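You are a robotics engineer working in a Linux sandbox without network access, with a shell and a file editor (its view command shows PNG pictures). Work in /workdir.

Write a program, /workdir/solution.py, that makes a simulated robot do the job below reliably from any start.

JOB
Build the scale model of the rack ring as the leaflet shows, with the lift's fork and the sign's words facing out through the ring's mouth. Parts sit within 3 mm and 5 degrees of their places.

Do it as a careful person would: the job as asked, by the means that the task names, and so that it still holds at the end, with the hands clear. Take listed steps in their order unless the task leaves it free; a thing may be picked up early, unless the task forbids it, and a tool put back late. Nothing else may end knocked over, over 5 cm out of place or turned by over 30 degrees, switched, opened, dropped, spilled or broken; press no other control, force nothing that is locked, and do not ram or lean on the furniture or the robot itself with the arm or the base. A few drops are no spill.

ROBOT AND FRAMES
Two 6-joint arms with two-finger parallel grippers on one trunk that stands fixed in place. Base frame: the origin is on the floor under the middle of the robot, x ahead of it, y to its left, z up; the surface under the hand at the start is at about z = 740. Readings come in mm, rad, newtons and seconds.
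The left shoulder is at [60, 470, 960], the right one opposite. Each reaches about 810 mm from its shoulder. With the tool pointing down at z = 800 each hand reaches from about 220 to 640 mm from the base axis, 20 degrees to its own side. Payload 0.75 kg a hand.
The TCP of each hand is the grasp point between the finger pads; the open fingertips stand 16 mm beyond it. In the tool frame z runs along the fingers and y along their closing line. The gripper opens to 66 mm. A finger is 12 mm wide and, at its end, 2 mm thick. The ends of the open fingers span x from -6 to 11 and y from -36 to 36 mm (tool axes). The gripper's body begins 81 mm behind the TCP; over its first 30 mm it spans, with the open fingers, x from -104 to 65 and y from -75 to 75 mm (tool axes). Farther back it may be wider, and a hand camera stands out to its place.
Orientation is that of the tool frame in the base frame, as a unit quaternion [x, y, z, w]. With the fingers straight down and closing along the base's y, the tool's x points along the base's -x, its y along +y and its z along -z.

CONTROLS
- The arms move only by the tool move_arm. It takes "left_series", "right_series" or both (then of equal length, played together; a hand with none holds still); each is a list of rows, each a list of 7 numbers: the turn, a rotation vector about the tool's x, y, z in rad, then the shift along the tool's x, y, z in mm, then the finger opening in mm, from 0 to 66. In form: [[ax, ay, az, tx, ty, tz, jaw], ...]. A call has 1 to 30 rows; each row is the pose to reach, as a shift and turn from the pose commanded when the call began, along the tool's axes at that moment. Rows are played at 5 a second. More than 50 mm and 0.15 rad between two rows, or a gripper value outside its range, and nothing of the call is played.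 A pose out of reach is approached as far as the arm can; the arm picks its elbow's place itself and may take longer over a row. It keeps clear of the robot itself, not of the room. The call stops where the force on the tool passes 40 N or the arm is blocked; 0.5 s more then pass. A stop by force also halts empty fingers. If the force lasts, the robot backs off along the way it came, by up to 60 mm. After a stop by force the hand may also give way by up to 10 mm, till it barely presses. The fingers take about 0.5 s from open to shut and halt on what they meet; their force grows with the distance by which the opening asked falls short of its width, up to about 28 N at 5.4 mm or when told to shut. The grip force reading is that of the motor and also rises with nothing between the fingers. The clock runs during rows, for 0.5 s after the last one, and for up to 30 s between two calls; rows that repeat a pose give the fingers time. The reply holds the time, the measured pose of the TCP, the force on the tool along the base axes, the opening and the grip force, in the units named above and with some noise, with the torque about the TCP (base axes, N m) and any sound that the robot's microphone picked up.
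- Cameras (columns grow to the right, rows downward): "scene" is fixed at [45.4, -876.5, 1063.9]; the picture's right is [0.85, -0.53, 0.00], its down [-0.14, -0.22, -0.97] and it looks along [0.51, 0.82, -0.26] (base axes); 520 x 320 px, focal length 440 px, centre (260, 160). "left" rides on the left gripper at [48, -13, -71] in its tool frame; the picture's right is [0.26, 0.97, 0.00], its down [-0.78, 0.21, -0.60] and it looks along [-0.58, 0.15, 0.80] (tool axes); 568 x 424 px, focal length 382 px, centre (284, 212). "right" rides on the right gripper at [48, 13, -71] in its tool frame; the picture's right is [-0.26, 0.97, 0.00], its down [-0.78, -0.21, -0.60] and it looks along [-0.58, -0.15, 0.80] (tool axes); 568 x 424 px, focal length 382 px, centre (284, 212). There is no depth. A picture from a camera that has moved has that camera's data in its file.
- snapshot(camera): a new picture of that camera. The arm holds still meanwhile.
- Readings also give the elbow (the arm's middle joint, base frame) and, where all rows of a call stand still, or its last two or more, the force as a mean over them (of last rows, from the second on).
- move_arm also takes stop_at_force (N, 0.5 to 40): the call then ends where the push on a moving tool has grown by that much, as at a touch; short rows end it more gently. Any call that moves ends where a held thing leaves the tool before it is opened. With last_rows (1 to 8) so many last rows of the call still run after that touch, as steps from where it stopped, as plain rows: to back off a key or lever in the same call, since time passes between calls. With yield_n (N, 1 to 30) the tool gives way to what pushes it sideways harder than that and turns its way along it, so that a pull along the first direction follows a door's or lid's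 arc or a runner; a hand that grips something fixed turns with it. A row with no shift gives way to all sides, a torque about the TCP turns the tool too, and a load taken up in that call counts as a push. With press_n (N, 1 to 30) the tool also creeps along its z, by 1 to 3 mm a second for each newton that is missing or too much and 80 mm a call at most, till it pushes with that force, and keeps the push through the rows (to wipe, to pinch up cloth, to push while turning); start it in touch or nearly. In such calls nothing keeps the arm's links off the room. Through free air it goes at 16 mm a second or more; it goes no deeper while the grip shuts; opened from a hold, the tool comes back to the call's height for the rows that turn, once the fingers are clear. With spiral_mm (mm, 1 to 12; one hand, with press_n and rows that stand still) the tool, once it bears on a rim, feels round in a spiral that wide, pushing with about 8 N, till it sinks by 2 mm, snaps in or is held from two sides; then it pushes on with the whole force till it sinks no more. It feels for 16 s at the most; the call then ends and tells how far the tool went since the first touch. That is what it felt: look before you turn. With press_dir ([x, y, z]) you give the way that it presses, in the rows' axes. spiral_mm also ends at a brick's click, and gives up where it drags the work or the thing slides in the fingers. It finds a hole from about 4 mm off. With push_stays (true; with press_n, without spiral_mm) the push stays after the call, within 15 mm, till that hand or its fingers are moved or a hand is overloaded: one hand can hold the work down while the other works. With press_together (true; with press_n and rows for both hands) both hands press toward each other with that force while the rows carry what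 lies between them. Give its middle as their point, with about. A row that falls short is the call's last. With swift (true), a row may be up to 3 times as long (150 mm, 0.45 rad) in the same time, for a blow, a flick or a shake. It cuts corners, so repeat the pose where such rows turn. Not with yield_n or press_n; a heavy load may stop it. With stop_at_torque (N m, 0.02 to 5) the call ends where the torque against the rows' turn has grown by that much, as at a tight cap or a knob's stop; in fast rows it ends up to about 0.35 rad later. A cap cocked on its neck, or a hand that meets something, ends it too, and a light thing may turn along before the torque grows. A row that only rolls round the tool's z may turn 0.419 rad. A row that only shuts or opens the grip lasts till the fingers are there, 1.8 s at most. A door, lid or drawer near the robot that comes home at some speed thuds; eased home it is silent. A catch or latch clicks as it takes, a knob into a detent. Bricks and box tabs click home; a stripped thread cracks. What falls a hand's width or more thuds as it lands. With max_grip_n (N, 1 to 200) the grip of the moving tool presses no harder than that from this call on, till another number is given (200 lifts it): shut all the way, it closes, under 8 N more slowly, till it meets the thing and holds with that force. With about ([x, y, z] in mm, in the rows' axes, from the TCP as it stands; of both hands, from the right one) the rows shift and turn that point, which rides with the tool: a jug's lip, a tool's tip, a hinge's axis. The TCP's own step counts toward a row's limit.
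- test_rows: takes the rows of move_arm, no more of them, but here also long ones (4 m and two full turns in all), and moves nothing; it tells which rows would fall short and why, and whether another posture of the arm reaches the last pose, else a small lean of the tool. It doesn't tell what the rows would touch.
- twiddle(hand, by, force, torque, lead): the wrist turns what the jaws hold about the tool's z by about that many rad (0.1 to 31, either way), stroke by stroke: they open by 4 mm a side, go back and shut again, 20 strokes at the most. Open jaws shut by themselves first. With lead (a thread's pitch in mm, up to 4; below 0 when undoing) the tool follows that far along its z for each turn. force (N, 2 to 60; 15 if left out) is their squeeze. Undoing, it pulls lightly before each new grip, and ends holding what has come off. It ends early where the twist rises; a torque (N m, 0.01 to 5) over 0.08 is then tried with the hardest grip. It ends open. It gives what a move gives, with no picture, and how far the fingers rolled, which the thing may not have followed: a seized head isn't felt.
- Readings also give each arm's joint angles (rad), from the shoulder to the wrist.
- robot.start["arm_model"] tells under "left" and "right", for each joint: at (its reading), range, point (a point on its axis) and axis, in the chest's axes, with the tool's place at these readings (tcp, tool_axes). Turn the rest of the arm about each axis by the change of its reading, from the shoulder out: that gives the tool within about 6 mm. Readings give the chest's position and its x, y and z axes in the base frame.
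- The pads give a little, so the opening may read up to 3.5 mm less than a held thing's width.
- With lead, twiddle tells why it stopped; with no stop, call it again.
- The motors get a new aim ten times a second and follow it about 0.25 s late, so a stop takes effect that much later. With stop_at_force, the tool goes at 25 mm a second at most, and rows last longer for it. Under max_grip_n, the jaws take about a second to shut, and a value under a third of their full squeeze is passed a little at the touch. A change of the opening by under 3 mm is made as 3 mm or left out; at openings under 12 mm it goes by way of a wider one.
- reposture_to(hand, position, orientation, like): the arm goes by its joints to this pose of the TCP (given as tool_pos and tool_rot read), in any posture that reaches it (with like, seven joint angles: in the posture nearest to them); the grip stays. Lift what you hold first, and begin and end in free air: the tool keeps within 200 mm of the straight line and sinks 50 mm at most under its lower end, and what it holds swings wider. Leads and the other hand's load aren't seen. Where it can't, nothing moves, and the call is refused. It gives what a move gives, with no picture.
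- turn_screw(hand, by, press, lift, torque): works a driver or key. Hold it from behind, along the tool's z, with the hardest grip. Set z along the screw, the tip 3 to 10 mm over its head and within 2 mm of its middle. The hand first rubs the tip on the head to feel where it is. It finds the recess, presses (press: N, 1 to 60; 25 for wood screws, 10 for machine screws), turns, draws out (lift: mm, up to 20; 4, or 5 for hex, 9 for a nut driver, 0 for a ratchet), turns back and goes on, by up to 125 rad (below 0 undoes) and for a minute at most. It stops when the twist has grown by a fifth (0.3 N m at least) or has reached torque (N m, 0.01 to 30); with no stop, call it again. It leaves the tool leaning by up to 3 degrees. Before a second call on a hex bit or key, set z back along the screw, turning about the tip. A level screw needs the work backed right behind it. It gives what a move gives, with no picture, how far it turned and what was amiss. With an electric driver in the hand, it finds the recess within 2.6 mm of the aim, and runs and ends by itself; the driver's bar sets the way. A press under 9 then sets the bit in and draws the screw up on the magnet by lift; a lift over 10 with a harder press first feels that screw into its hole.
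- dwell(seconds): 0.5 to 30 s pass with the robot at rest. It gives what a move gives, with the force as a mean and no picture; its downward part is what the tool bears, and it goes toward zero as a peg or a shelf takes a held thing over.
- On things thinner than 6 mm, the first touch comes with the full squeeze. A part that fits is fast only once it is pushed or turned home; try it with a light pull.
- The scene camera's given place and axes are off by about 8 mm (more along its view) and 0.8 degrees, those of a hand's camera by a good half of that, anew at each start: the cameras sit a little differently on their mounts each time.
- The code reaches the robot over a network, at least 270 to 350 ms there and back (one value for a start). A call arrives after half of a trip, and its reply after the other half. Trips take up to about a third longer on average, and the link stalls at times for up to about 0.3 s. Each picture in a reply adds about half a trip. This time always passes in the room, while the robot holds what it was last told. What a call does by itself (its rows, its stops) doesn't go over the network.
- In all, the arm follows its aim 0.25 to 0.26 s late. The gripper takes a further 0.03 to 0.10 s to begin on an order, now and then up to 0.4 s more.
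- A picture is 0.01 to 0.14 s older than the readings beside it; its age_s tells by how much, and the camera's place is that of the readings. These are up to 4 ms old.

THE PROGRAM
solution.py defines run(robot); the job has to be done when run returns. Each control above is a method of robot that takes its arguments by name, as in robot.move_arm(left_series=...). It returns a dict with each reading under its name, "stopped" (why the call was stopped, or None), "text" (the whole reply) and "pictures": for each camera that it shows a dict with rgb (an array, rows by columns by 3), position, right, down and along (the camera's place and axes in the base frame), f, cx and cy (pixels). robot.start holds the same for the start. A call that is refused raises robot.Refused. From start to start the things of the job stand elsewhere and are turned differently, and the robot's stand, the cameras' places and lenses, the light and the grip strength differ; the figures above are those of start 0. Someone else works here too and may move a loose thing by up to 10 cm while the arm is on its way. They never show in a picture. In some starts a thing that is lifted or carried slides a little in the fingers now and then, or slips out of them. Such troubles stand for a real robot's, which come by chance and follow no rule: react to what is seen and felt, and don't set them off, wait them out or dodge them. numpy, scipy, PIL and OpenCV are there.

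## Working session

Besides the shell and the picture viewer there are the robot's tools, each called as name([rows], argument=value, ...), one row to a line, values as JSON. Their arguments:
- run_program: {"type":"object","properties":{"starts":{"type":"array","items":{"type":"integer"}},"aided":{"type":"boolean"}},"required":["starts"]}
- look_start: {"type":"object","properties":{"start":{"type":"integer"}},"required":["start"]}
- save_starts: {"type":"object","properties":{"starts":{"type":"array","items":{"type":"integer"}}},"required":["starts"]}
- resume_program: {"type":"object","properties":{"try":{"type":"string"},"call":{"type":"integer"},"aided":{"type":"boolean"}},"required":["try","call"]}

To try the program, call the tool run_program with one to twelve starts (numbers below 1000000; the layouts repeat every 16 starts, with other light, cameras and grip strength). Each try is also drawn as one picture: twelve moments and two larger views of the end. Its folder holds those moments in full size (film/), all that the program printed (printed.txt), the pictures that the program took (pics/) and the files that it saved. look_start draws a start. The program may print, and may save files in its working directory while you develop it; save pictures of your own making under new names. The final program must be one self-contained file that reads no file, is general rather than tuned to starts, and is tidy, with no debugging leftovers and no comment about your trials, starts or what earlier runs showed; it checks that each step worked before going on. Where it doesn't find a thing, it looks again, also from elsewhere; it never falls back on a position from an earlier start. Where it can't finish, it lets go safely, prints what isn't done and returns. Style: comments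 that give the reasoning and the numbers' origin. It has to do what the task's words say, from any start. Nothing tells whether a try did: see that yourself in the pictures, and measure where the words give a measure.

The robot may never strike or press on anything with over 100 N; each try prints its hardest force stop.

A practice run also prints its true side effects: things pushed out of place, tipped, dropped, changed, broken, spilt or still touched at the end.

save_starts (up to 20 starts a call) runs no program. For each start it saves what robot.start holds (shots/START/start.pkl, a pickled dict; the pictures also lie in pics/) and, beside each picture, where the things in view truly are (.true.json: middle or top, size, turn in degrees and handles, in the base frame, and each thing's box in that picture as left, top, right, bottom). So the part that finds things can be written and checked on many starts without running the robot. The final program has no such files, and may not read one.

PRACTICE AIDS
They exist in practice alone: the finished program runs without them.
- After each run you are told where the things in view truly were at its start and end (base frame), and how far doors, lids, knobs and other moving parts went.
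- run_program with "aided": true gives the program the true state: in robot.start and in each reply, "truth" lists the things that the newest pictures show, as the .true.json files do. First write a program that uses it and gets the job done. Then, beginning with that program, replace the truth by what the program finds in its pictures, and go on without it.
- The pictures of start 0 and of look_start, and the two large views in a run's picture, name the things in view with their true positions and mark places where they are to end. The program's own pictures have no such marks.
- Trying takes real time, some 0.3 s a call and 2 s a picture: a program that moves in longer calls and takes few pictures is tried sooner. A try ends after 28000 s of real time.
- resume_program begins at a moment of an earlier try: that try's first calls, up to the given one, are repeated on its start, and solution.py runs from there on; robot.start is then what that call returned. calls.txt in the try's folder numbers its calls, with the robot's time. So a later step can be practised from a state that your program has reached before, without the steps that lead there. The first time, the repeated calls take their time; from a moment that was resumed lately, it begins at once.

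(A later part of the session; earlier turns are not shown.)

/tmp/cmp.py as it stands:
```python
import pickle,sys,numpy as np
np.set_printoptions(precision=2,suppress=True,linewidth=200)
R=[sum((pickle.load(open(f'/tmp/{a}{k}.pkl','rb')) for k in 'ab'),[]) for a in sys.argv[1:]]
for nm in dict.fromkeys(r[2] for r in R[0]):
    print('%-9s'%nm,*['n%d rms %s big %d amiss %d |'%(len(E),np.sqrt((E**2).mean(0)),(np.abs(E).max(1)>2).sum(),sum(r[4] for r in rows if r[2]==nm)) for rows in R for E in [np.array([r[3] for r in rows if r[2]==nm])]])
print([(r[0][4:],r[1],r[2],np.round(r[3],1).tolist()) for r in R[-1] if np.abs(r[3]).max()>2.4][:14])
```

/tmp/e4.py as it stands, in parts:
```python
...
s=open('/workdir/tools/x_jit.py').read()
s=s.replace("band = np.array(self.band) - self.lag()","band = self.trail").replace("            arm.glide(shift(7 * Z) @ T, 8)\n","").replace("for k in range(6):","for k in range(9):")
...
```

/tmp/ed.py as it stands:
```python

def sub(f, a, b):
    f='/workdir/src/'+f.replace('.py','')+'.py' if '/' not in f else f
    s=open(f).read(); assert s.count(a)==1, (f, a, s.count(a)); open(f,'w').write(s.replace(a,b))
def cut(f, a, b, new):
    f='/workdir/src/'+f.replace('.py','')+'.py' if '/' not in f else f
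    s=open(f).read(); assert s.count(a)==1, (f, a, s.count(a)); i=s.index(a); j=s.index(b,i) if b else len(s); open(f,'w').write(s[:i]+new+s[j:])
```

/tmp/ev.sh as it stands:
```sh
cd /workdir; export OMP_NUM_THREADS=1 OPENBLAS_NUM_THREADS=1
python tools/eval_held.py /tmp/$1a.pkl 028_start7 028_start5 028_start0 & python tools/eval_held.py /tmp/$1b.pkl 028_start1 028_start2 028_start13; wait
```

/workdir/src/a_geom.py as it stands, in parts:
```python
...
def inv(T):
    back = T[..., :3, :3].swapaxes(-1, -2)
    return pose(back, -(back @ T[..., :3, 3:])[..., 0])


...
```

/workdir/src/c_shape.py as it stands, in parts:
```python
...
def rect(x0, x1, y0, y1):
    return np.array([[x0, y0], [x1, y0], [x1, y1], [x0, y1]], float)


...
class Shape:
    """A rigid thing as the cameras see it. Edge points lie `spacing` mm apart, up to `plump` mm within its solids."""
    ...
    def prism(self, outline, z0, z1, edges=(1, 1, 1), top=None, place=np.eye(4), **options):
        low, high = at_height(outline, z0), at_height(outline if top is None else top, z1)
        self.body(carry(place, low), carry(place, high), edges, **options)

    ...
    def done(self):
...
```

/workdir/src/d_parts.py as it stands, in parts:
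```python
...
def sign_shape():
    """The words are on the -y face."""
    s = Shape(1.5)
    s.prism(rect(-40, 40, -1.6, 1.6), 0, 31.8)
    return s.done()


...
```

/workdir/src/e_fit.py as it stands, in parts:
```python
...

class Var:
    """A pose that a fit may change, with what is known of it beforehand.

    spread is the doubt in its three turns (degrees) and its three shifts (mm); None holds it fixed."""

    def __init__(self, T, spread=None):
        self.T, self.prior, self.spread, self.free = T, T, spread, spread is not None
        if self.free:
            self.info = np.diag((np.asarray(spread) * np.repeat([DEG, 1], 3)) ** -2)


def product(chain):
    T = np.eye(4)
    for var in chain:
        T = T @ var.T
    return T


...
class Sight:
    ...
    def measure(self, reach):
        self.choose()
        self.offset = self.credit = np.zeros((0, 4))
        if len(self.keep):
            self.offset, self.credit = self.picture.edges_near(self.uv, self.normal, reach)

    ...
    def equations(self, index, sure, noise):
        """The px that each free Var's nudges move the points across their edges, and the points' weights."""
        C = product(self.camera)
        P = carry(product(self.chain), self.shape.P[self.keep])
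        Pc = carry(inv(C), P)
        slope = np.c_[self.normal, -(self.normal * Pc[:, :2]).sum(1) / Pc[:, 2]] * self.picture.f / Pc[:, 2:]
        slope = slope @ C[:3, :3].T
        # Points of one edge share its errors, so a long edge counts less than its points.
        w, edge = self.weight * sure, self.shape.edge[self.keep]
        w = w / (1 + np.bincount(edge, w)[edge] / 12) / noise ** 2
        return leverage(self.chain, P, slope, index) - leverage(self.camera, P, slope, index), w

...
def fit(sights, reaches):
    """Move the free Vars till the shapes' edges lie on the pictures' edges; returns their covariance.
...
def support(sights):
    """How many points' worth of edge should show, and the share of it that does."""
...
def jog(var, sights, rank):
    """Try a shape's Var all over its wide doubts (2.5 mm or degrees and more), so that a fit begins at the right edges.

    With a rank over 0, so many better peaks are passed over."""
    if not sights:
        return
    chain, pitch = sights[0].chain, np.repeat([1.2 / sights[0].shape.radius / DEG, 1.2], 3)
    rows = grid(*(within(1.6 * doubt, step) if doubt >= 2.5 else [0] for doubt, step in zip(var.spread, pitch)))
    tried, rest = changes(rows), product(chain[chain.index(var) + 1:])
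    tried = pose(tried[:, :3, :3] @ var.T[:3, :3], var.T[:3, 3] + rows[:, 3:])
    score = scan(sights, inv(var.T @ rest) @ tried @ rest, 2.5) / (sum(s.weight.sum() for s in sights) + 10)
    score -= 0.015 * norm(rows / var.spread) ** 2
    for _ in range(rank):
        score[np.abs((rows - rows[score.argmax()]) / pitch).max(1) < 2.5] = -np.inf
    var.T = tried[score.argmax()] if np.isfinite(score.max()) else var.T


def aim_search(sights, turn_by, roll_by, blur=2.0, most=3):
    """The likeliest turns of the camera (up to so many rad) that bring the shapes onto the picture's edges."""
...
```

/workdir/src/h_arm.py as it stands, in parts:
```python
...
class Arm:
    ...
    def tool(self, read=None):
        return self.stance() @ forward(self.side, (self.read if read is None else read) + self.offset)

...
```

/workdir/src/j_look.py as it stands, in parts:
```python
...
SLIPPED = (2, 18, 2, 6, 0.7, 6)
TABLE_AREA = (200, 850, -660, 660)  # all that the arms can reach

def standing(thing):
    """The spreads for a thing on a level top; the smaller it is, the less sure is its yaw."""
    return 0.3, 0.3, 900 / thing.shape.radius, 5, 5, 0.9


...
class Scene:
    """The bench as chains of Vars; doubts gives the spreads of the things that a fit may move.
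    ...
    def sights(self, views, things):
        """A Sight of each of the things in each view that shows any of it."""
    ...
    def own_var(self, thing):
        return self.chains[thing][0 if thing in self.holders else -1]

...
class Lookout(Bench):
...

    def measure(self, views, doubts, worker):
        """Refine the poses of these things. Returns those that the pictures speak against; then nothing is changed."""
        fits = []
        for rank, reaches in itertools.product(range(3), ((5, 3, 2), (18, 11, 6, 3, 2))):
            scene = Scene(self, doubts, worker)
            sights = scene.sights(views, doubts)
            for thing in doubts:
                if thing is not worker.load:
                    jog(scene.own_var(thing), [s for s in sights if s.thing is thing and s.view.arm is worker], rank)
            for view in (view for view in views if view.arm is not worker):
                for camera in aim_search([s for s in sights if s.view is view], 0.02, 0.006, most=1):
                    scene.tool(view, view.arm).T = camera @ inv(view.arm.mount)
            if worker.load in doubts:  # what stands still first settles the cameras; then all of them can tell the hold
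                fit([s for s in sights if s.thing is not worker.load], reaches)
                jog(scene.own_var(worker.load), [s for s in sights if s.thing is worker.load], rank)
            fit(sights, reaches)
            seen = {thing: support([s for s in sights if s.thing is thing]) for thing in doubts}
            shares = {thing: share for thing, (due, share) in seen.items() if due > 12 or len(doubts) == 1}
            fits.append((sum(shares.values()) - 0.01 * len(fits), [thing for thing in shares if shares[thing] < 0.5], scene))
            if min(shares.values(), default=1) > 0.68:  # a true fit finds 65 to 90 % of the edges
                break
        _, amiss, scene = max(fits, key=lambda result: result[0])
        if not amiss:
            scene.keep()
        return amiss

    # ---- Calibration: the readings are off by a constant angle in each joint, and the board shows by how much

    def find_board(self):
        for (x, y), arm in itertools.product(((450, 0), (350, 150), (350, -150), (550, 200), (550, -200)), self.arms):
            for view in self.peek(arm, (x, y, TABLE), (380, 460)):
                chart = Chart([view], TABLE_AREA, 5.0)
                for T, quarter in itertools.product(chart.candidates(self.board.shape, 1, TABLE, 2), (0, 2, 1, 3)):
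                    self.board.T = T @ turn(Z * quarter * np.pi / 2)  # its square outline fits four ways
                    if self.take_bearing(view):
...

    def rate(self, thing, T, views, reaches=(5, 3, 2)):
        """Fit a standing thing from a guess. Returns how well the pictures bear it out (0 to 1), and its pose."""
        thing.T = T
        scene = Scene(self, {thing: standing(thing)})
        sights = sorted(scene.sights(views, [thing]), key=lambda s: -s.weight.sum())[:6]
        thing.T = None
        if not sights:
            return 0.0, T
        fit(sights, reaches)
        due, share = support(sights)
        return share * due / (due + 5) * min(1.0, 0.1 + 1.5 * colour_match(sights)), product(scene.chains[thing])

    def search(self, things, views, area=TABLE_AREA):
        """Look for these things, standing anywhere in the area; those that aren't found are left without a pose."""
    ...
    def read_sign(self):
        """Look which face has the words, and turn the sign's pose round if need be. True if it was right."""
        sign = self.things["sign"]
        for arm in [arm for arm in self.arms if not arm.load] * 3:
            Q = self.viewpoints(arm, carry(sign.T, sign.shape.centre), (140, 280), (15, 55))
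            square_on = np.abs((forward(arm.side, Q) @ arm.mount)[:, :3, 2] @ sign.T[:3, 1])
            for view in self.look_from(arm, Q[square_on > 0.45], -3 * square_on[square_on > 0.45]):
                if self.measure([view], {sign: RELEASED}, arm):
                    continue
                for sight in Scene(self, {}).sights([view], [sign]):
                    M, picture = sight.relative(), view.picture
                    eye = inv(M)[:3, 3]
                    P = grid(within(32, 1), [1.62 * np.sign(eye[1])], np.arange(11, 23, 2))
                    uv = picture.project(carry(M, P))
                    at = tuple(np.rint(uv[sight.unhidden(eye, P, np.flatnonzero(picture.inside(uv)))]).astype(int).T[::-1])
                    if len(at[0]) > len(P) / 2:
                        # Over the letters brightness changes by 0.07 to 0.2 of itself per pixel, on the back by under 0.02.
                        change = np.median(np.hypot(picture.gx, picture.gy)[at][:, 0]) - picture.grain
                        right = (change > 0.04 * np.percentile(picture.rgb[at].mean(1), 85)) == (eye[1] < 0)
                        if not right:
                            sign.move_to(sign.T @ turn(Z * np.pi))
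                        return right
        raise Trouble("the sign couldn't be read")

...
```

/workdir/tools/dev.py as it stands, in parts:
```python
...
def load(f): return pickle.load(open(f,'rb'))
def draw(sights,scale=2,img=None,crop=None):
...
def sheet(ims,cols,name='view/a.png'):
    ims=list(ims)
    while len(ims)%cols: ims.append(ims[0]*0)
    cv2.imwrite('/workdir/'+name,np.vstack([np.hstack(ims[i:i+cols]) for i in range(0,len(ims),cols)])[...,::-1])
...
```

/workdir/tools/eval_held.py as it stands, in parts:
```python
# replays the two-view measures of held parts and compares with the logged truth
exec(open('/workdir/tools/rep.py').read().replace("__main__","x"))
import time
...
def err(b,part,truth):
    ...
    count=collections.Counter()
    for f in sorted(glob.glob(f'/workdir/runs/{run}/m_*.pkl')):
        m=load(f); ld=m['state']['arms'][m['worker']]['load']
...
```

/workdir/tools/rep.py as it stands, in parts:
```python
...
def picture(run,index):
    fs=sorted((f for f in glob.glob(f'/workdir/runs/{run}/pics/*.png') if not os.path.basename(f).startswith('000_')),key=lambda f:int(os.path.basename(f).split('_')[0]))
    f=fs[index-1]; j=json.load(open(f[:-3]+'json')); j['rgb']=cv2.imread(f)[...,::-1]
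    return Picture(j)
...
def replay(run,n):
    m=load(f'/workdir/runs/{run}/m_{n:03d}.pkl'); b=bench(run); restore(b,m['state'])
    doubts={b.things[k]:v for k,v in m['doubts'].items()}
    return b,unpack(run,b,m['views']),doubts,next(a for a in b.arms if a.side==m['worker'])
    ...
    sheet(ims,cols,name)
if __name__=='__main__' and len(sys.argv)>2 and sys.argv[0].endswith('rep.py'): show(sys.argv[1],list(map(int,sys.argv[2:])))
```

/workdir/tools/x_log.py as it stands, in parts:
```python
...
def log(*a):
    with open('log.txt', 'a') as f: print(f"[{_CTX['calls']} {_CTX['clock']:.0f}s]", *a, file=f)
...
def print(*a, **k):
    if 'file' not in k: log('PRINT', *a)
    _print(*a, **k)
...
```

View /workdir/view/a.png

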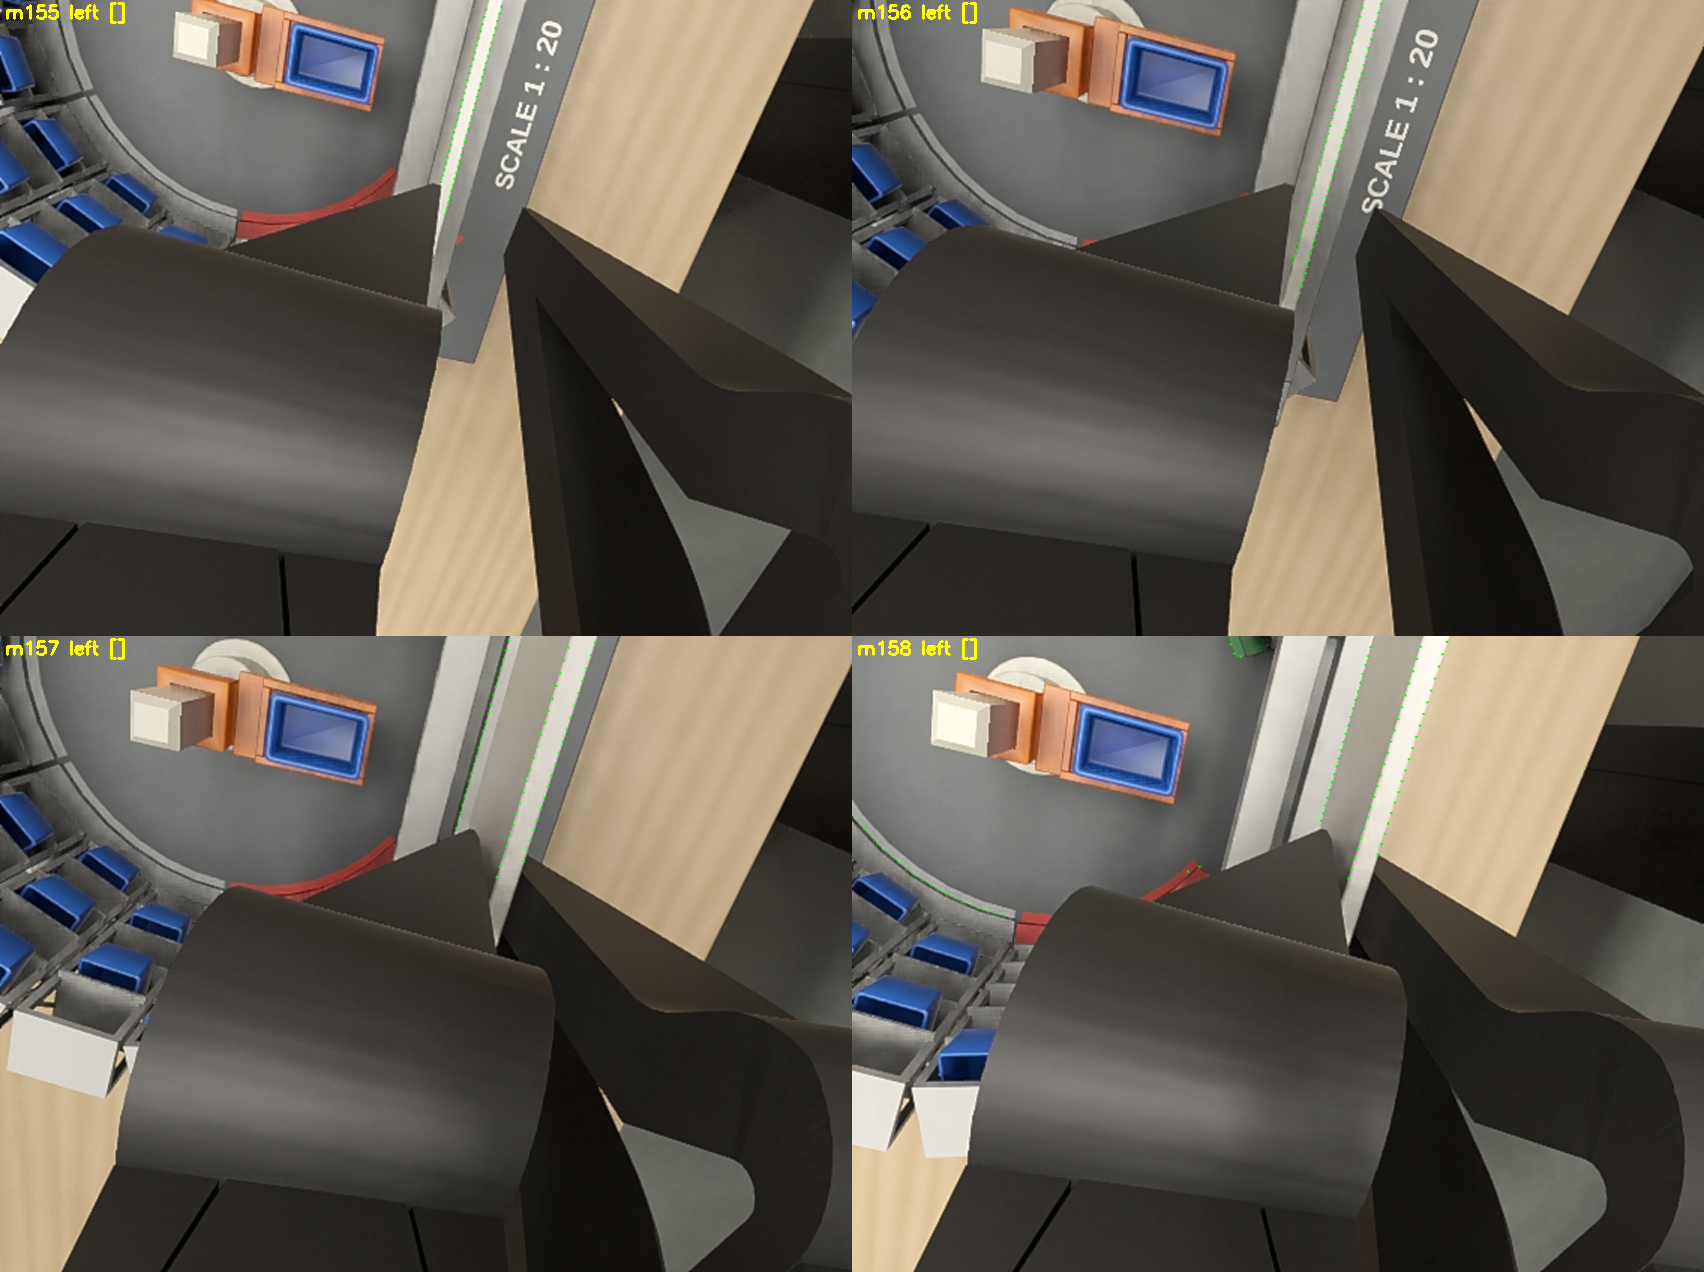

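```bash
cd /workdir; export OMP_NUM_THREADS=1 OPENBLAS_NUM_THREADS=1; python - <<'EOF'
import json,glob
for f in sorted(glob.glob('shots/0/pics/*.true.json')):
    for t in json.load(open(f)) if isinstance(json.load(open(f)),list) else json.load(open(f))['things']:
        if 'sign' in t['name'] or 'beam' in t['name']: print({k:v for k,v in t.items() if k not in('box',)})
    break
EOF
cat > /tmp/t40.py <<'EOF'
exec(open('/workdir/tools/rep.py').read().replace("__main__","x"))
def crops(items,scale=4,size=420,cols=4):
    ims=[]
    for run,n in items:
        b,views,doubts,w=replay(run,n); got=[]
        keep=Scene.keep
        def spy(self): got.append(self); keep(self)
        Scene.keep=spy; amiss=b.measure(views,doubts,w); Scene.keep=keep
        sc=got[-1] if got else Scene(b,doubts,w)
        ss=sc.sights(views,doubts); main=w.load or list(doubts)[-1]
        for v in views:
            own=sorted([s for s in ss if s.view is v],key=lambda s:s.thing is not main)
            if not own: continue
            im=draw(own,scale,crop=size); cv2.putText(im,f'{run[4:]} m{n} {v.arm.side}',(5,18),0,0.6,(255,255,0),2); ims.append(im)
    sheet(ims,cols)
if __name__=='__main__': crops([(a.split(':')[0],int(a.split(':')[1])) for a in sys.argv[2:]],float(sys.argv[1]))
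EOF
for r in 5 0 1 2 13; do echo $r; grep -A60 "INSERT sign" runs/028_start$r/log.txt | grep -E " m[0-9]+ " | head -4 | sed -E 's/board[^|]*\|//' | cut -c1-200; done
```

```text
{'name': 'model tie beam', 'centre': [353.0, -275.0, 744.0], 'size': [151.0, 22.0, 9.0], 'yaw': -161.0, 'tilt': 0, 'foot_top_z': [740.0, 749.0]}
{'name': 'model sign', 'centre': [569.0, -230.0, 760.0], 'size': [80.0, 3.0, 32.0], 'yaw': -90.0, 'tilt': 0, 'foot_top_z': [744.0, 776.0]}
5
[830 1254s] m96   sign 107/0.84 [ 2.05  5.93 -0.55  1.2   0.48 -0.19]
[837 1262s] m97   tie beam 190/0.41 96/0.83 [ 0.14  0.47 -0.1   2.64  0.09 -1.94] | sign 53/0.11 129/0.81 [-4.62 -2.9   0.82 -4.43 -1.44  3.85]
[842 1269s] m98   tie beam 169/0.69 61/0.61 [ 0.03 -1.44 -0.12 -2.58  0.57  1.65] | sign 49/0.43 86/0.77 [-0.59 -1.68 -0.3  -2.82  0.44  2.48]
[849 1276s] m99   tie beam 168/0.69 60/0.81 [ 0.04 -0.11 -0.08 -0.02 -0.3   0.27] | sign 49/0.49 87/0.77 [-0.18 -0.81  0.03  0.16 -0.07 -0.21]
0
[844 1310s] m98   sign 105/0.83 [-0.01 -0.89 -0.1   1.08  0.47 -3.15]
[851 1321s] m99   tie beam 261/0.66 84/0.87 [-0.51 -0.18  0.11  0.45 -0.59  0.87] | sign 101/0.45 99/0.83 [ 0.66 -2.11 -0.08 -3.67 -0.95  6.75]
[856 1328s] m100   tie beam 259/0.71 92/0.82 [ 0.22  0.3  -0.07 -0.25  0.15 -0.54] | sign 90/0.58 110/0.81 [ 0.17  3.49 -0.05 -1.02 -0.03  1.53]
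[863 1335s] m101   tie beam 257/0.71 92/0.82 [-0.07  0.02 -0.08 -0.04 -0.    0.09] | sign 90/0.80 112/0.79 [-0.52  3.84  0.76 -1.16 -0.63  3.08]
1
[1085 1511s] m119   sign 104/0.83 [ 1.22  0.72 -0.12 -0.62 -0.99 -1.55]
[1092 1522s] m120   tie beam 201/0.69 72/0.88 [ 1.01  0.5  -0.09 -0.2   0.28  1.68] | sign 75/0.33 108/0.81 [-0.17  1.23  0.04  0.46  4.46  6.44]
[1097 1528s] m121   tie beam 180/0.61 82/0.87 [-0.35 -0.85  0.02 -0.15 -1.04 -1.9 ] | sign 68/0.42 105/0.79 [ 1.35  0.16 -0.21 -0.14 -0.37 -0.47]
[1104 1536s] m122   tie beam 190/0.53 77/0.85 [-0.34  0.4  -0.    0.18  0.3  -0.09] | sign 68/0.52 109/0.77 [ 1.46  0.13 -0.05  0.07  0.87  1.15]
2
[1009 1571s] m112   sign 52/0.79 [ 1.36 -0.88  0.46  1.18  5.3  -2.12]
[1016 1580s] m113   tie beam 289/0.56 104/0.78 [ 0.66 -0.52  0.08 -0.12 -2.63  0.  ] | sign 85/0.32 55/0.81 [ 3.17 -0.54  0.56 -0.67 -0.82  2.73]
[1021 1587s] m114   tie beam 290/0.77 108/0.83 [-0.67  0.16 -0.15  0.32  0.82 -0.46] | sign 81/0.36 52/0.69 [-0.58  0.53  0.09  0.23  1.91 -1.83]
[1028 1596s] m115   tie beam 285/0.63 74/0.81 [ 0.04 -0.19  0.09 -0.01  0.64  0.46] | sign 81/0.33 51/0.70 [-4.25  1.19 -0.76 -0.1  -2.4  -3.17]
13
[832 1277s] m97   sign 60/0.86 [ 0.42  0.45 -0.26  0.1   0.22  1.71]
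[839 1288s] m98   tie beam 181/0.61 53/0.87 [-0.16 -0.83 -0.11  0.13  0.39  0.36] | sign 73/0.63 65/0.83 [ 2.2   0.52 -0.28  0.97  2.72  4.79]
[844 1294s] m99   tie beam 169/0.77 42/0.85 [ 0.36  0.49 -0.    0.12 -0.13  0.46] | sign 81/0.75 64/0.78 [-0.14  0.23  0.42  0.17 -0.02  0.56]
[851 1302s] m100   tie beam 158/0.63 25/0.87 [-0.3  -0.45  0.01 -0.16 -0.23 -0.65] | sign 81/0.69 64/0.85 [-0.32 -0.28 -0.11 -0.06 -0.34 -0.83]
```

```bash
cd /workdir; export OMP_NUM_THREADS=1 OPENBLAS_NUM_THREADS=1; cat > /tmp/t41.py <<'EOF'
# the top strip's apparent width in own-camera views of the sign standing in the holder, with z fixed by the holder
exec(open('/workdir/tools/rep.py').read().replace("__main__","x"))
import re
def mk(h,top=31.8):
    s = Shape(1.5); s.prism(rect(-40, 40, -h, h), 0, top); return s.done()
for run in ['028_start5','028_start0','028_start1','028_start2','028_start13','028_start7']:
    L=open(f'/workdir/runs/{run}/log.txt').read(); i=L.index('PICK sign'); ns=list(map(int,re.findall(r'\] m(\d+) ',L[i:])[:2]))
    for n in ns:
        out=[]
        for h in (1.6,1.55,1.5,1.45):
            b,views,doubts,w=replay(run,n); sg=b.things['sign']; sg.shape=mk(h); z0=b.things['holder'].T[2,3]+4
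            b.measure(views,{sg:(0.3,0.3,8,5,5,12),b.things['holder']:standing(b.things['holder'])},w)
            out.append(sg.T[2,3]-b.things['holder'].T[2,3]-4)
        print(run,n,np.array(out))
EOF
python /tmp/t41.py
```

```text
028_start5 93 [-4.02 -0.33  3.12  6.9 ]
028_start5 94 [-11.68  -8.61  -5.36  -2.2 ]
028_start0 95 [-3.07 -0.68  1.47  4.01]
028_start0 96 [-3.52 -2.12 -0.59  1.06]
028_start1 116 [-12.93  -8.81  -4.72  -0.52]
028_start1 117 [-10.68  -7.3   -4.04  -0.63]
028_start2 106 [  0.48   2.01  28.15 -25.35]
028_start2 107 [-32.74 -17.98 -26.4  -13.  ]
028_start13 94 [-8.74 -4.82 -0.92  2.94]
028_start13 95 [-9.22 -5.92 -2.79  0.45]
028_start7 142 [-8.18 -3.94  0.3   4.77]
028_start7 143 [-3.58 -9.24 -7.16 -6.28]
```

```bash
cd /workdir; export OMP_NUM_THREADS=1 OPENBLAS_NUM_THREADS=1; python - <<'EOF'
exec(open('/tmp/ed.py').read())
sub('d_parts',"s.prism(rect(-40, 40, -1.6, 1.6), 0, 31.8)","s.prism(rect(-40, 40, -1.48, 1.48), 0, 31.9)")
sub('j_look',"[1.62 * np.sign(eye[1])]","[1.5 * np.sign(eye[1])]")
EOF
ls /tmp/*a.pkl; time bash /tmp/ev.sh th; python /tmp/cmp.py th
```

```text
/tmp/newa.pkl
/tmp/olda.pkl
72 65.85761570930481
68 83.09873509407043
pedestal  n12 rms [0.39 0.38 0.57 0.31] big 0 amiss 0 |
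mast      n12 rms [0.4  0.43 0.49 0.49] big 0 amiss 0 |
fork      n12 rms [0.52 0.25 0.38 0.84] big 0 amiss 0 |
bin       n12 rms [1.98 0.42 0.5  0.64] big 7 amiss 0 |
rack      n60 rms [0.4  0.97 0.95 0.92] big 6 amiss 0 |
tie       n12 rms [0.68 0.54 0.68 0.39] big 0 amiss 0 |
sign      n20 rms [2.61 1.   2.4  3.38] big 8 amiss 0 |
[('start7', 46, 'bin', [-2.5, 0.3, 0.2, 0.8]), ('start7', 85, 'rack', [0.3, -2.5, -1.7, -1.6]), ('start7', 86, 'rack', [-0.6, -2.7, -1.6, -1.6]), ('start7', 146, 'sign', [6.2, -1.5, 2.1, -9.7]), ('start7', 147, 'sign', [-0.4, -0.3, 0.3, -4.6]), ('start5', 33, 'bin', [-2.8, 0.7, -0.1, -0.1]), ('start5', 97, 'sign', [2.0, 0.1, -1.0, -4.9]), ('start5', 98, 'sign', [-3.1, -0.1, -0.8, -4.2]), ('start5', 99, 'sign', [-3.2, 0.5, -1.1, -0.2]), ('start5', 100, 'sign', [-2.8, -2.7, -0.2, -0.4]), ('start0', 99, 'sign', [-0.4, 0.3, 1.6, -3.5]), ('start1', 78, 'rack', [-0.2, 1.2, 1.2, -3.2]), ('start1', 79, 'rack', [0.7, 1.2, 0.2, -2.4]), ('start2', 42, 'bin', [-2.7, -0.4, 0.1, -0.1])]
real	1m23.605s
user	2m27.368s
sys	0m1.762s
```

```bash
cd /workdir; export OMP_NUM_THREADS=1 OPENBLAS_NUM_THREADS=1; python /tmp/t40.py 2.5 028_start7:146 028_start5:97 028_start0:99 028_start2:113
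```

```text
(no output)
```

View /workdir/view/a.png

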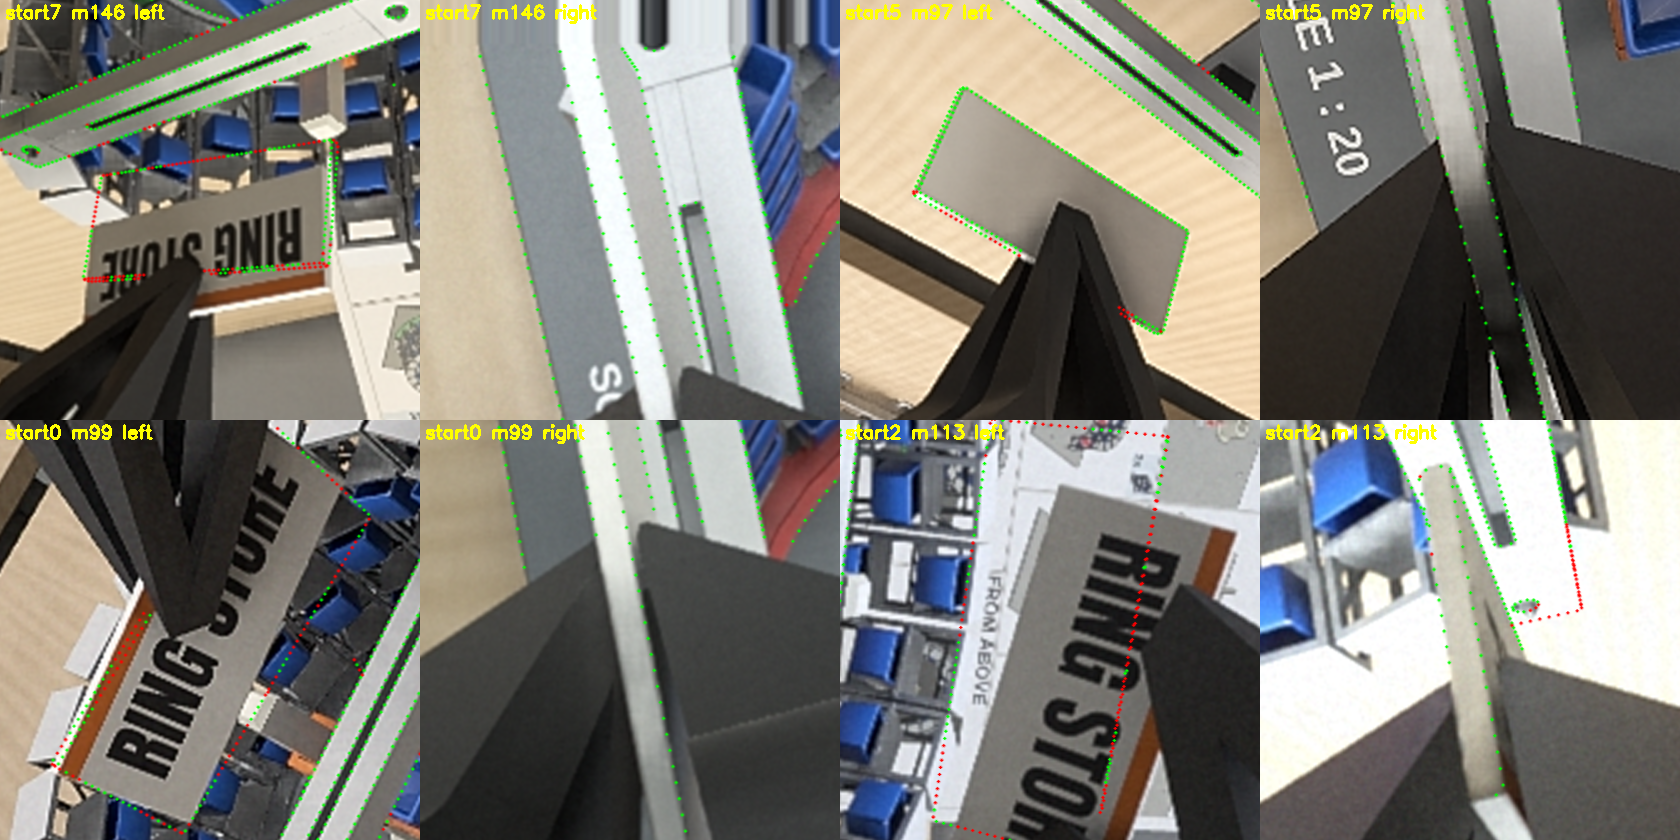

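```bash
cd /workdir; export OMP_NUM_THREADS=1 OPENBLAS_NUM_THREADS=1; python - <<'EOF'
import re,glob,collections,numpy as np
# per-view support in the logs: two-view measures
S=collections.defaultdict(list)
for f in glob.glob('runs/028*/log.txt'):
    load=None
    for l in open(f):
        if 'INSERT' in l: load=l.split('INSERT ')[1][:8].strip()
        if 'SITS' in l or 'ADVANCE' in l: load=None
        if re.search(r'\] m\d+ ',l) and load:
            parts=l.split(' | ')
            for k,p in enumerate(parts):
                m=re.findall(r'(\d+)/([\d.]+)',p)
                if len(m)==2:
                    kind=('held ' if k==len(parts)-1 else 'still ')+re.sub(r'.*\] m\d+ +','',p).split()[0]
                    for j,(d,s) in enumerate(m):
                        if int(d)>20: S[kind,'obs' if j==0 else 'own'].append(float(s))
for k in sorted(S): print(k,len(S[k]),np.percentile(S[k],[0,5,25,50]).round(2))
EOF
cat > /tmp/t42.py <<'EOF'
# chained replay of the measures of a held part, from its pick on
exec(open('/workdir/tools/eval_held.py').read().split("rows=[]")[0])
exec(os.environ.get('PATCH',''))
name=sys.argv[1]; E=[]
for run in sys.argv[2:]:
    hold=None; k=0; out=[]
    for f in sorted(glob.glob(f'/workdir/runs/{run}/m_*.pkl')):
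        m=load(f); ld=m['state']['arms'][m['worker']]['load']
        if ld!=name:
            if hold is not None: break
            continue
        n=int(f[-7:-4]); b,views,doubts,w=replay(run,n)
        if hold is not None: w.hold=hold; w.load.T=w.tool()@hold
        amiss=b.measure(views,doubts,w)
        if amiss: amiss=b.measure(views,{**doubts,w.load:SLIPPED},w); out.append('retry')
        hold=w.hold
        if len(views)==2:
            e=err(b,w.load,m['truth']); k+=1
            ss=Scene(b,doubts,w).sights(views,[w.load])
            out.append('%s%s %s'%('AMISS' if amiss else '',None if e is None else e.round(1),'/'.join('%.2f'%support([s])[1] for s in ss)))
            if e is not None: E.append(e)
            if k==3: break
    print(run[4:],*out,flush=True)
print('rms',np.sqrt((np.array(E)**2).mean(0)))
EOF
R="028_start5 028_start0 028_start1 028_start2 028_start13 028_start7"; python /tmp/t42.py sign $R
```

```text
('held bin', 'obs') 14 [0.51 0.52 0.57 0.7 ]
('held bin', 'own') 24 [0.67 0.7  0.71 0.74]
('held fork', 'obs') 24 [0.43 0.54 0.6  0.62]
('held fork', 'own') 24 [0.76 0.77 0.8  0.82]
('held green-fo', 'obs') 24 [0.52 0.54 0.59 0.63]
('held green-fo', 'own') 24 [0.72 0.73 0.76 0.8 ]
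('held mast', 'obs') 29 [0.53 0.57 0.65 0.67]
('held mast', 'own') 29 [0.68 0.69 0.77 0.78]
('held pedestal', 'obs') 26 [0.48 0.5  0.62 0.66]
('held pedestal', 'own') 26 [0.71 0.72 0.78 0.8 ]
('held plain', 'obs') 87 [0.37 0.42 0.55 0.63]
('held plain', 'own') 87 [0.71 0.76 0.78 0.8 ]
('held red-foot', 'obs') 24 [0.32 0.33 0.43 0.5 ]
('held red-foot', 'own') 24 [0.69 0.7  0.74 0.8 ]
('held sign', 'obs') 54 [0.11 0.29 0.46 0.59]
('held sign', 'own') 54 [0.61 0.69 0.77 0.8 ]
('held tie', 'obs') 24 [0.58 0.58 0.71 0.78]
('held tie', 'own') 24 [0.78 0.78 0.81 0.82]
('still board', 'obs') 316 [0.31 0.42 0.63 0.76]
('still board', 'own') 305 [0.62 0.75 0.85 0.87]
('still fork', 'obs') 24 [0.59 0.59 0.62 0.63]
('still fork', 'own') 24 [0.72 0.73 0.77 0.79]
('still green-fo', 'obs') 24 [0.5  0.51 0.55 0.58]
('still green-fo', 'own') 13 [0.58 0.61 0.66 0.72]
('still mast', 'obs') 24 [0.39 0.56 0.59 0.61]
('still mast', 'own') 14 [0.75 0.76 0.78 0.8 ]
('still pedestal', 'obs') 29 [0.62 0.69 0.73 0.79]
('still pedestal', 'own') 28 [0.7  0.72 0.77 0.8 ]
('still red-foot', 'obs') 24 [0.27 0.53 0.7  0.72]
('still red-foot', 'own') 10 [0.74 0.74 0.76 0.8 ]
('still tie', 'obs') 54 [0.19 0.23 0.59 0.69]
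('still tie', 'own') 54 [0.57 0.73 0.79 0.83]
start5 [-0.6  0.7 -0.  -0.1] 0.74/0.84 [-1.1 -0.6  0.3 -3.4] 0.52/0.78 [-0.7  0.3 -0.3  0.3] 0.40/0.73
start0 [-0.3 -0.   0.9  0.8] 0.68/0.84 [0.7 0.1 0.7 0.1] 0.76/0.84 [ 0.8 -0.1  1.   0.2] 0.81/0.84
start1 [-0.3 -0.2  1.7  0.3] 0.52/0.85 [-0.7  0.4  1.3 -0.3] 0.54/0.83 [-0.3  0.2  1.6 -0.4] 0.58/0.82
start2 [-1.8 -0.1  0.   0. ] 0.30/0.78 [-0.4 -0.2  0.5  0.3] 0.75/0.74 [-0.1 -0.3  0.4  0.5] 0.75/0.74
start13 [-0.5 -0.6  0.6  1.2] 0.70/0.85 [ 0.6 -0.2  0.6  1. ] 0.75/0.87 [-0.6 -0.2  1.   1. ] 0.68/0.88
start7 [-0.4 -0.3 -0.1  0.5] 0.68/0.88 [ 0.3  0.3 -0.6 -0. ] 0.79/0.85 [ 0.   0.1 -0.4  0.5] 0.75/0.85
rms [0.68 0.32 0.84 0.98]
```

```bash
cd /workdir; export OMP_NUM_THREADS=1 OPENBLAS_NUM_THREADS=1; python - <<'EOF'
exec(open('/tmp/ed.py').read())
sub('e_fit',"""        # Points of one edge share its errors, so a long edge counts less than its points.
        w, edge = self.weight * sure, self.shape.edge[self.keep]
        w = w / (1 + np.bincount(edge, w)[edge] / 12) / noise ** 2
""","""        # Points of one edge share its errors, the picture's and the model's, so a long edge counts less than its points.
        w, edge = self.weight * sure, self.shape.edge[self.keep]
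        w = w / (noise ** 2 + np.bincount(edge, w)[edge] * (noise ** 2 / 12 + (MODEL_ERROR * self.picture.f / Pc[:, 2]) ** 2))
""")
sub('e_fit',"class Var:","MODEL_ERROR = 0.05  # mm by which a modelled edge may be off\n\n\nclass Var:")
EOF
R="028_start5 028_start0 028_start1 028_start2 028_start13 028_start7"; python /tmp/t42.py sign $R > /tmp/o1 & PATCH="MODEL_ERROR=0.09" python /tmp/t42.py sign $R; wait; cat /tmp/o1; bash /tmp/ev.sh me; python /tmp/cmp.py th me | head -7
```

```text
start5 [-0.6  0.5 -0.1  0.1] 0.80/0.84 [-1.  -0.5  0.1 -3.4] 0.51/0.78 [-1.  -3.3 -0.3  0.2] 0.46/0.80
start0 [-0.2 -0.   0.9  0.8] 0.67/0.83 [0.6 0.1 0.7 0.2] 0.74/0.83 [0.6 0.  0.9 0.5] 0.72/0.83
start1 [-0.3 -0.2  1.7  0.3] 0.52/0.84 [-0.8  0.3  1.6  0.1] 0.61/0.82 [-0.5 -0.1  2.   0.1] 0.63/0.82
start2 [ 0.4 -0.1 -0.7  0.5] 0.81/0.82 [-0.5 -0.3  0.5  0.2] 0.74/0.72 [-0.3 -0.3  0.4  0.5] 0.73/0.73
start13 [-0.7 -0.6  0.4  0.9] 0.72/0.84 [ 0.5 -0.2  0.3  1. ] 0.76/0.86 [-0.5 -0.2  0.7  0.7] 0.75/0.88
start7 [-0.4 -0.3 -0.1  0.4] 0.69/0.88 [ 0.2  0.4 -0.5  0.1] 0.79/0.85 [-0.1  0.1 -0.4  0.6] 0.71/0.86
rms [0.56 0.83 0.88 0.94]
start5 [-0.6  0.5 -0.1  0. ] 0.80/0.84 [-1.1 -0.5  0.2 -3.4] 0.51/0.78 [-0.8  0.1 -0.5  0.5] 0.39/0.74
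start0 [-0.2 -0.   0.9  0.8] 0.66/0.84 [ 0.6 -0.2  0.6  0.4] 0.66/0.83 [ 0.7 -0.   1.   0.3] 0.76/0.83
start1 [-0.3 -0.2  1.7  0.3] 0.54/0.85 [-0.7  0.2  1.6  0.1] 0.59/0.82 [-0.5 -0.   2.   0. ] 0.61/0.82
start2 [ 0.4 -1.   2.1  0.5] 0.50/0.82 [-0.5 -0.2  0.5  0.2] 0.74/0.73 [-0.2 -0.3  0.4  0.5] 0.75/0.73
start13 [-0.6 -0.6  0.5  1. ] 0.71/0.84 [ 0.5 -0.2  0.4  1. ] 0.76/0.86 [-0.5 -0.2  0.8  0.9] 0.71/0.88
start7 [ 1.1 -0.4  0.  -0.2] 0.65/0.85 [ 0.2  0.3 -0.5  0. ] 0.79/0.85 [-0.1  0.1 -0.4  0.6] 0.70/0.86
rms [0.61 0.37 1.01 0.96]
72 83.97790145874023
68 87.5736198425293
pedestal  n12 rms [0.39 0.38 0.57 0.31] big 0 amiss 0 | n12 rms [0.4  0.38 0.57 0.3 ] big 0 amiss 0 |
mast      n12 rms [0.4  0.43 0.49 0.49] big 0 amiss 0 | n12 rms [0.41 0.43 0.49 0.47] big 0 amiss 0 |
fork      n12 rms [0.52 0.25 0.38 0.84] big 0 amiss 0 | n12 rms [0.48 0.26 0.38 0.75] big 0 amiss 0 |
bin       n12 rms [1.98 0.42 0.5  0.64] big 7 amiss 0 | n12 rms [1.87 0.44 0.49 0.55] big 5 amiss 0 |
rack      n60 rms [0.4  0.97 0.95 0.92] big 6 amiss 0 | n60 rms [0.4  0.97 0.94 0.91] big 6 amiss 0 |
tie       n12 rms [0.68 0.54 0.68 0.39] big 0 amiss 0 | n12 rms [0.71 0.52 0.72 0.41] big 0 amiss 0 |
sign      n20 rms [2.61 1.   2.4  3.38] big 8 amiss 0 | n20 rms [2.83 1.14 2.37 3.32] big 9 amiss 0 |
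```

```bash
cd /workdir; export OMP_NUM_THREADS=1 OPENBLAS_NUM_THREADS=1; python - <<'EOF'
exec(open('/tmp/ed.py').read())
cut('j_look',"    def measure(self, views, doubts, worker):","    # ---- Calibration",'''    def measure(self, views, doubts, worker):
        """Refine the poses of these things. Returns those that the pictures speak against; then nothing is changed."""
        fits = []
        for rank, reaches in [(None, NEAR), *itertools.product(range(3), (NEAR, WIDE))]:
            scene = Scene(self, doubts, worker)
            sights = scene.sights(views, doubts)
            for thing in doubts:
                if thing is not worker.load:
                    jog(scene.own_var(thing), [s for s in sights if s.thing is thing and s.view.arm is worker], rank)
            for view in (view for view in views if view.arm is not worker):
                for camera in aim_search([s for s in sights if s.view is view], 0.02, 0.006, most=1):
                    scene.tool(view, view.arm).T = camera @ inv(view.arm.mount)
            if worker.load in doubts and rank is not None:  # what stands still settles the cameras, which then tell the hold
                fit([s for s in sights if s.thing is not worker.load], reaches)
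                jog(scene.own_var(worker.load), [s for s in sights if s.thing is worker.load], rank)
            fit(sights, reaches)
            due, share = np.reshape([support([s]) for s in sights], (-1, 2)).T
            own = {thing: due * [s.thing is thing for s in sights] for thing in doubts}
            shares = {thing: w @ share / (w.sum() + 1e-9) for thing, w in own.items() if w.sum() > 12 or len(doubts) == 1}
            good = min(shares.values(), default=1) > 0.68 and all(share[due > 30] > 0.55)  # a true fit finds 65 to 90 %
            amiss = [thing for thing in shares if shares[thing] < 0.5]
            fits.append(((share - 0.5) @ (due / (due + 30)) - 0.01 * len(fits), good, amiss, scene))
            _, good, amiss, scene = max(fits, key=lambda result: result[0])
            if good and rank is not None:
                break
        if not amiss:
            scene.keep()
        return amiss

''')
sub('j_look','TABLE_AREA = (200','NEAR, WIDE = (5, 3, 2), (18, 11, 6, 3, 2)  # px that a fit reaches for edges, pass by pass\nTABLE_AREA = (200')
sub('j_look','views, reaches=(5, 3, 2)):','views, reaches=NEAR):')
sub('e_fit','''    With a rank over 0, so many better peaks are passed over."""
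    if not sights:''','''    With a rank over 0, so many better peaks are passed over; with None it stays as it is."""
    if rank is None or not sights:''')
sub('e_fit',"MODEL_ERROR = 0.05","MODEL_ERROR = 0.07")
EOF
R="028_start5 028_start0 028_start1"; R2="028_start2 028_start13 028_start7"; python /tmp/t42.py sign $R > /tmp/o1 & python /tmp/t42.py sign $R2; wait; cat /tmp/o1; bash /tmp/ev.sh pv; python /tmp/cmp.py me pv
```

```text
start2 [-1.  -0.4 -0.5  0.2] 0.41/0.78 [-0.7 -0.5  0.3  0.2] 0.73/0.71 [-0.3 -0.4  0.4  0.5] 0.75/0.73
start13 [-0.6 -0.6  0.4  1. ] 0.71/0.84 [ 0.5 -0.2  0.4  1. ] 0.76/0.86 [-0.5 -0.3  0.7  0.5] 0.78/0.88
start7 [-0.4 -0.3 -0.   0.4] 0.68/0.88 [ 0.2  0.4 -0.5  0.1] 0.79/0.85 [-0.1  0.1 -0.4  0.6] 0.71/0.86
rms [0.55 0.37 0.44 0.58]
start5 [-0.6  0.5 -0.1  0. ] 0.80/0.84 [-1.1 -0.6  0.3 -3.4] 0.51/0.78 [-1.4 -0.8  0.2 -2.9] 0.52/0.79
start0 [-0.2 -0.   0.9  0.8] 0.67/0.84 [0.6 0.1 0.7 0.2] 0.75/0.84 [ 0.7 -0.   0.9  0.3] 0.75/0.83
start1 [-0.3 -0.2  1.8  0.3] 0.53/0.85 [-0.7  0.3  1.5  0.1] 0.61/0.81 [-0.3  0.1  1.8 -0.2] 0.65/0.82
rms [0.76 0.39 1.11 1.52]
72 100.73498249053955
68 102.71645212173462
pedestal  n12 rms [0.4  0.38 0.57 0.3 ] big 0 amiss 0 | n12 rms [0.41 0.38 0.57 0.3 ] big 0 amiss 0 |
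mast      n12 rms [0.41 0.43 0.49 0.47] big 0 amiss 0 | n12 rms [0.42 0.42 0.49 0.47] big 0 amiss 0 |
fork      n12 rms [0.48 0.26 0.38 0.75] big 0 amiss 0 | n12 rms [0.45 0.27 0.38 0.71] big 0 amiss 0 |
bin       n12 rms [1.87 0.44 0.49 0.55] big 5 amiss 0 | n12 rms [1.78 0.44 0.48 0.54] big 4 amiss 0 |
rack      n60 rms [0.4  0.97 0.94 0.91] big 6 amiss 0 | n60 rms [0.4  0.95 0.95 0.91] big 5 amiss 0 |
tie       n12 rms [0.71 0.52 0.72 0.41] big 0 amiss 0 | n12 rms [0.72 0.49 0.74 0.44] big 0 amiss 0 |
sign      n20 rms [2.83 1.14 2.37 3.32] big 9 amiss 0 | n20 rms [2.43 0.85 2.65 2.7 ] big 8 amiss 0 |
[('start7', 46, 'bin', [-2.5, 0.3, 0.2, 0.8]), ('start7', 86, 'rack', [-0.7, -2.7, -1.4, -1.4]), ('start7', 146, 'sign', [3.1, -0.9, 1.1, -4.8]), ('start5', 97, 'sign', [-0.0, -0.3, -0.1, -4.3]), ('start5', 98, 'sign', [-3.5, 0.0, -0.7, -3.9]), ('start5', 99, 'sign', [-3.6, -0.4, -0.6, -3.5]), ('start5', 100, 'sign', [-2.8, -0.2, -0.5, -3.7]), ('start0', 99, 'sign', [-2.8, 0.1, 1.3, -1.0]), ('start1', 78, 'rack', [-0.2, 1.5, 1.2, -3.3]), ('start1', 79, 'rack', [0.7, 1.4, 0.4, -2.4]), ('start1', 120, 'sign', [-2.6, -0.3, 1.9, -0.5]), ('start2', 42, 'bin', [-2.6, -0.3, 0.2, 0.1]), ('start2', 113, 'sign', [-7.6, 3.5, 11.0, -7.7])]
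```

```bash
cd /workdir; export OMP_NUM_THREADS=1 OPENBLAS_NUM_THREADS=1; python - <<'EOF'
exec(open('/tmp/t40.py').read().replace("=='__main__'","=='x'"))
crops([('028_start5',98),('028_start1',78)],3.0,640,2)
EOF
```

```text
(no output)
```

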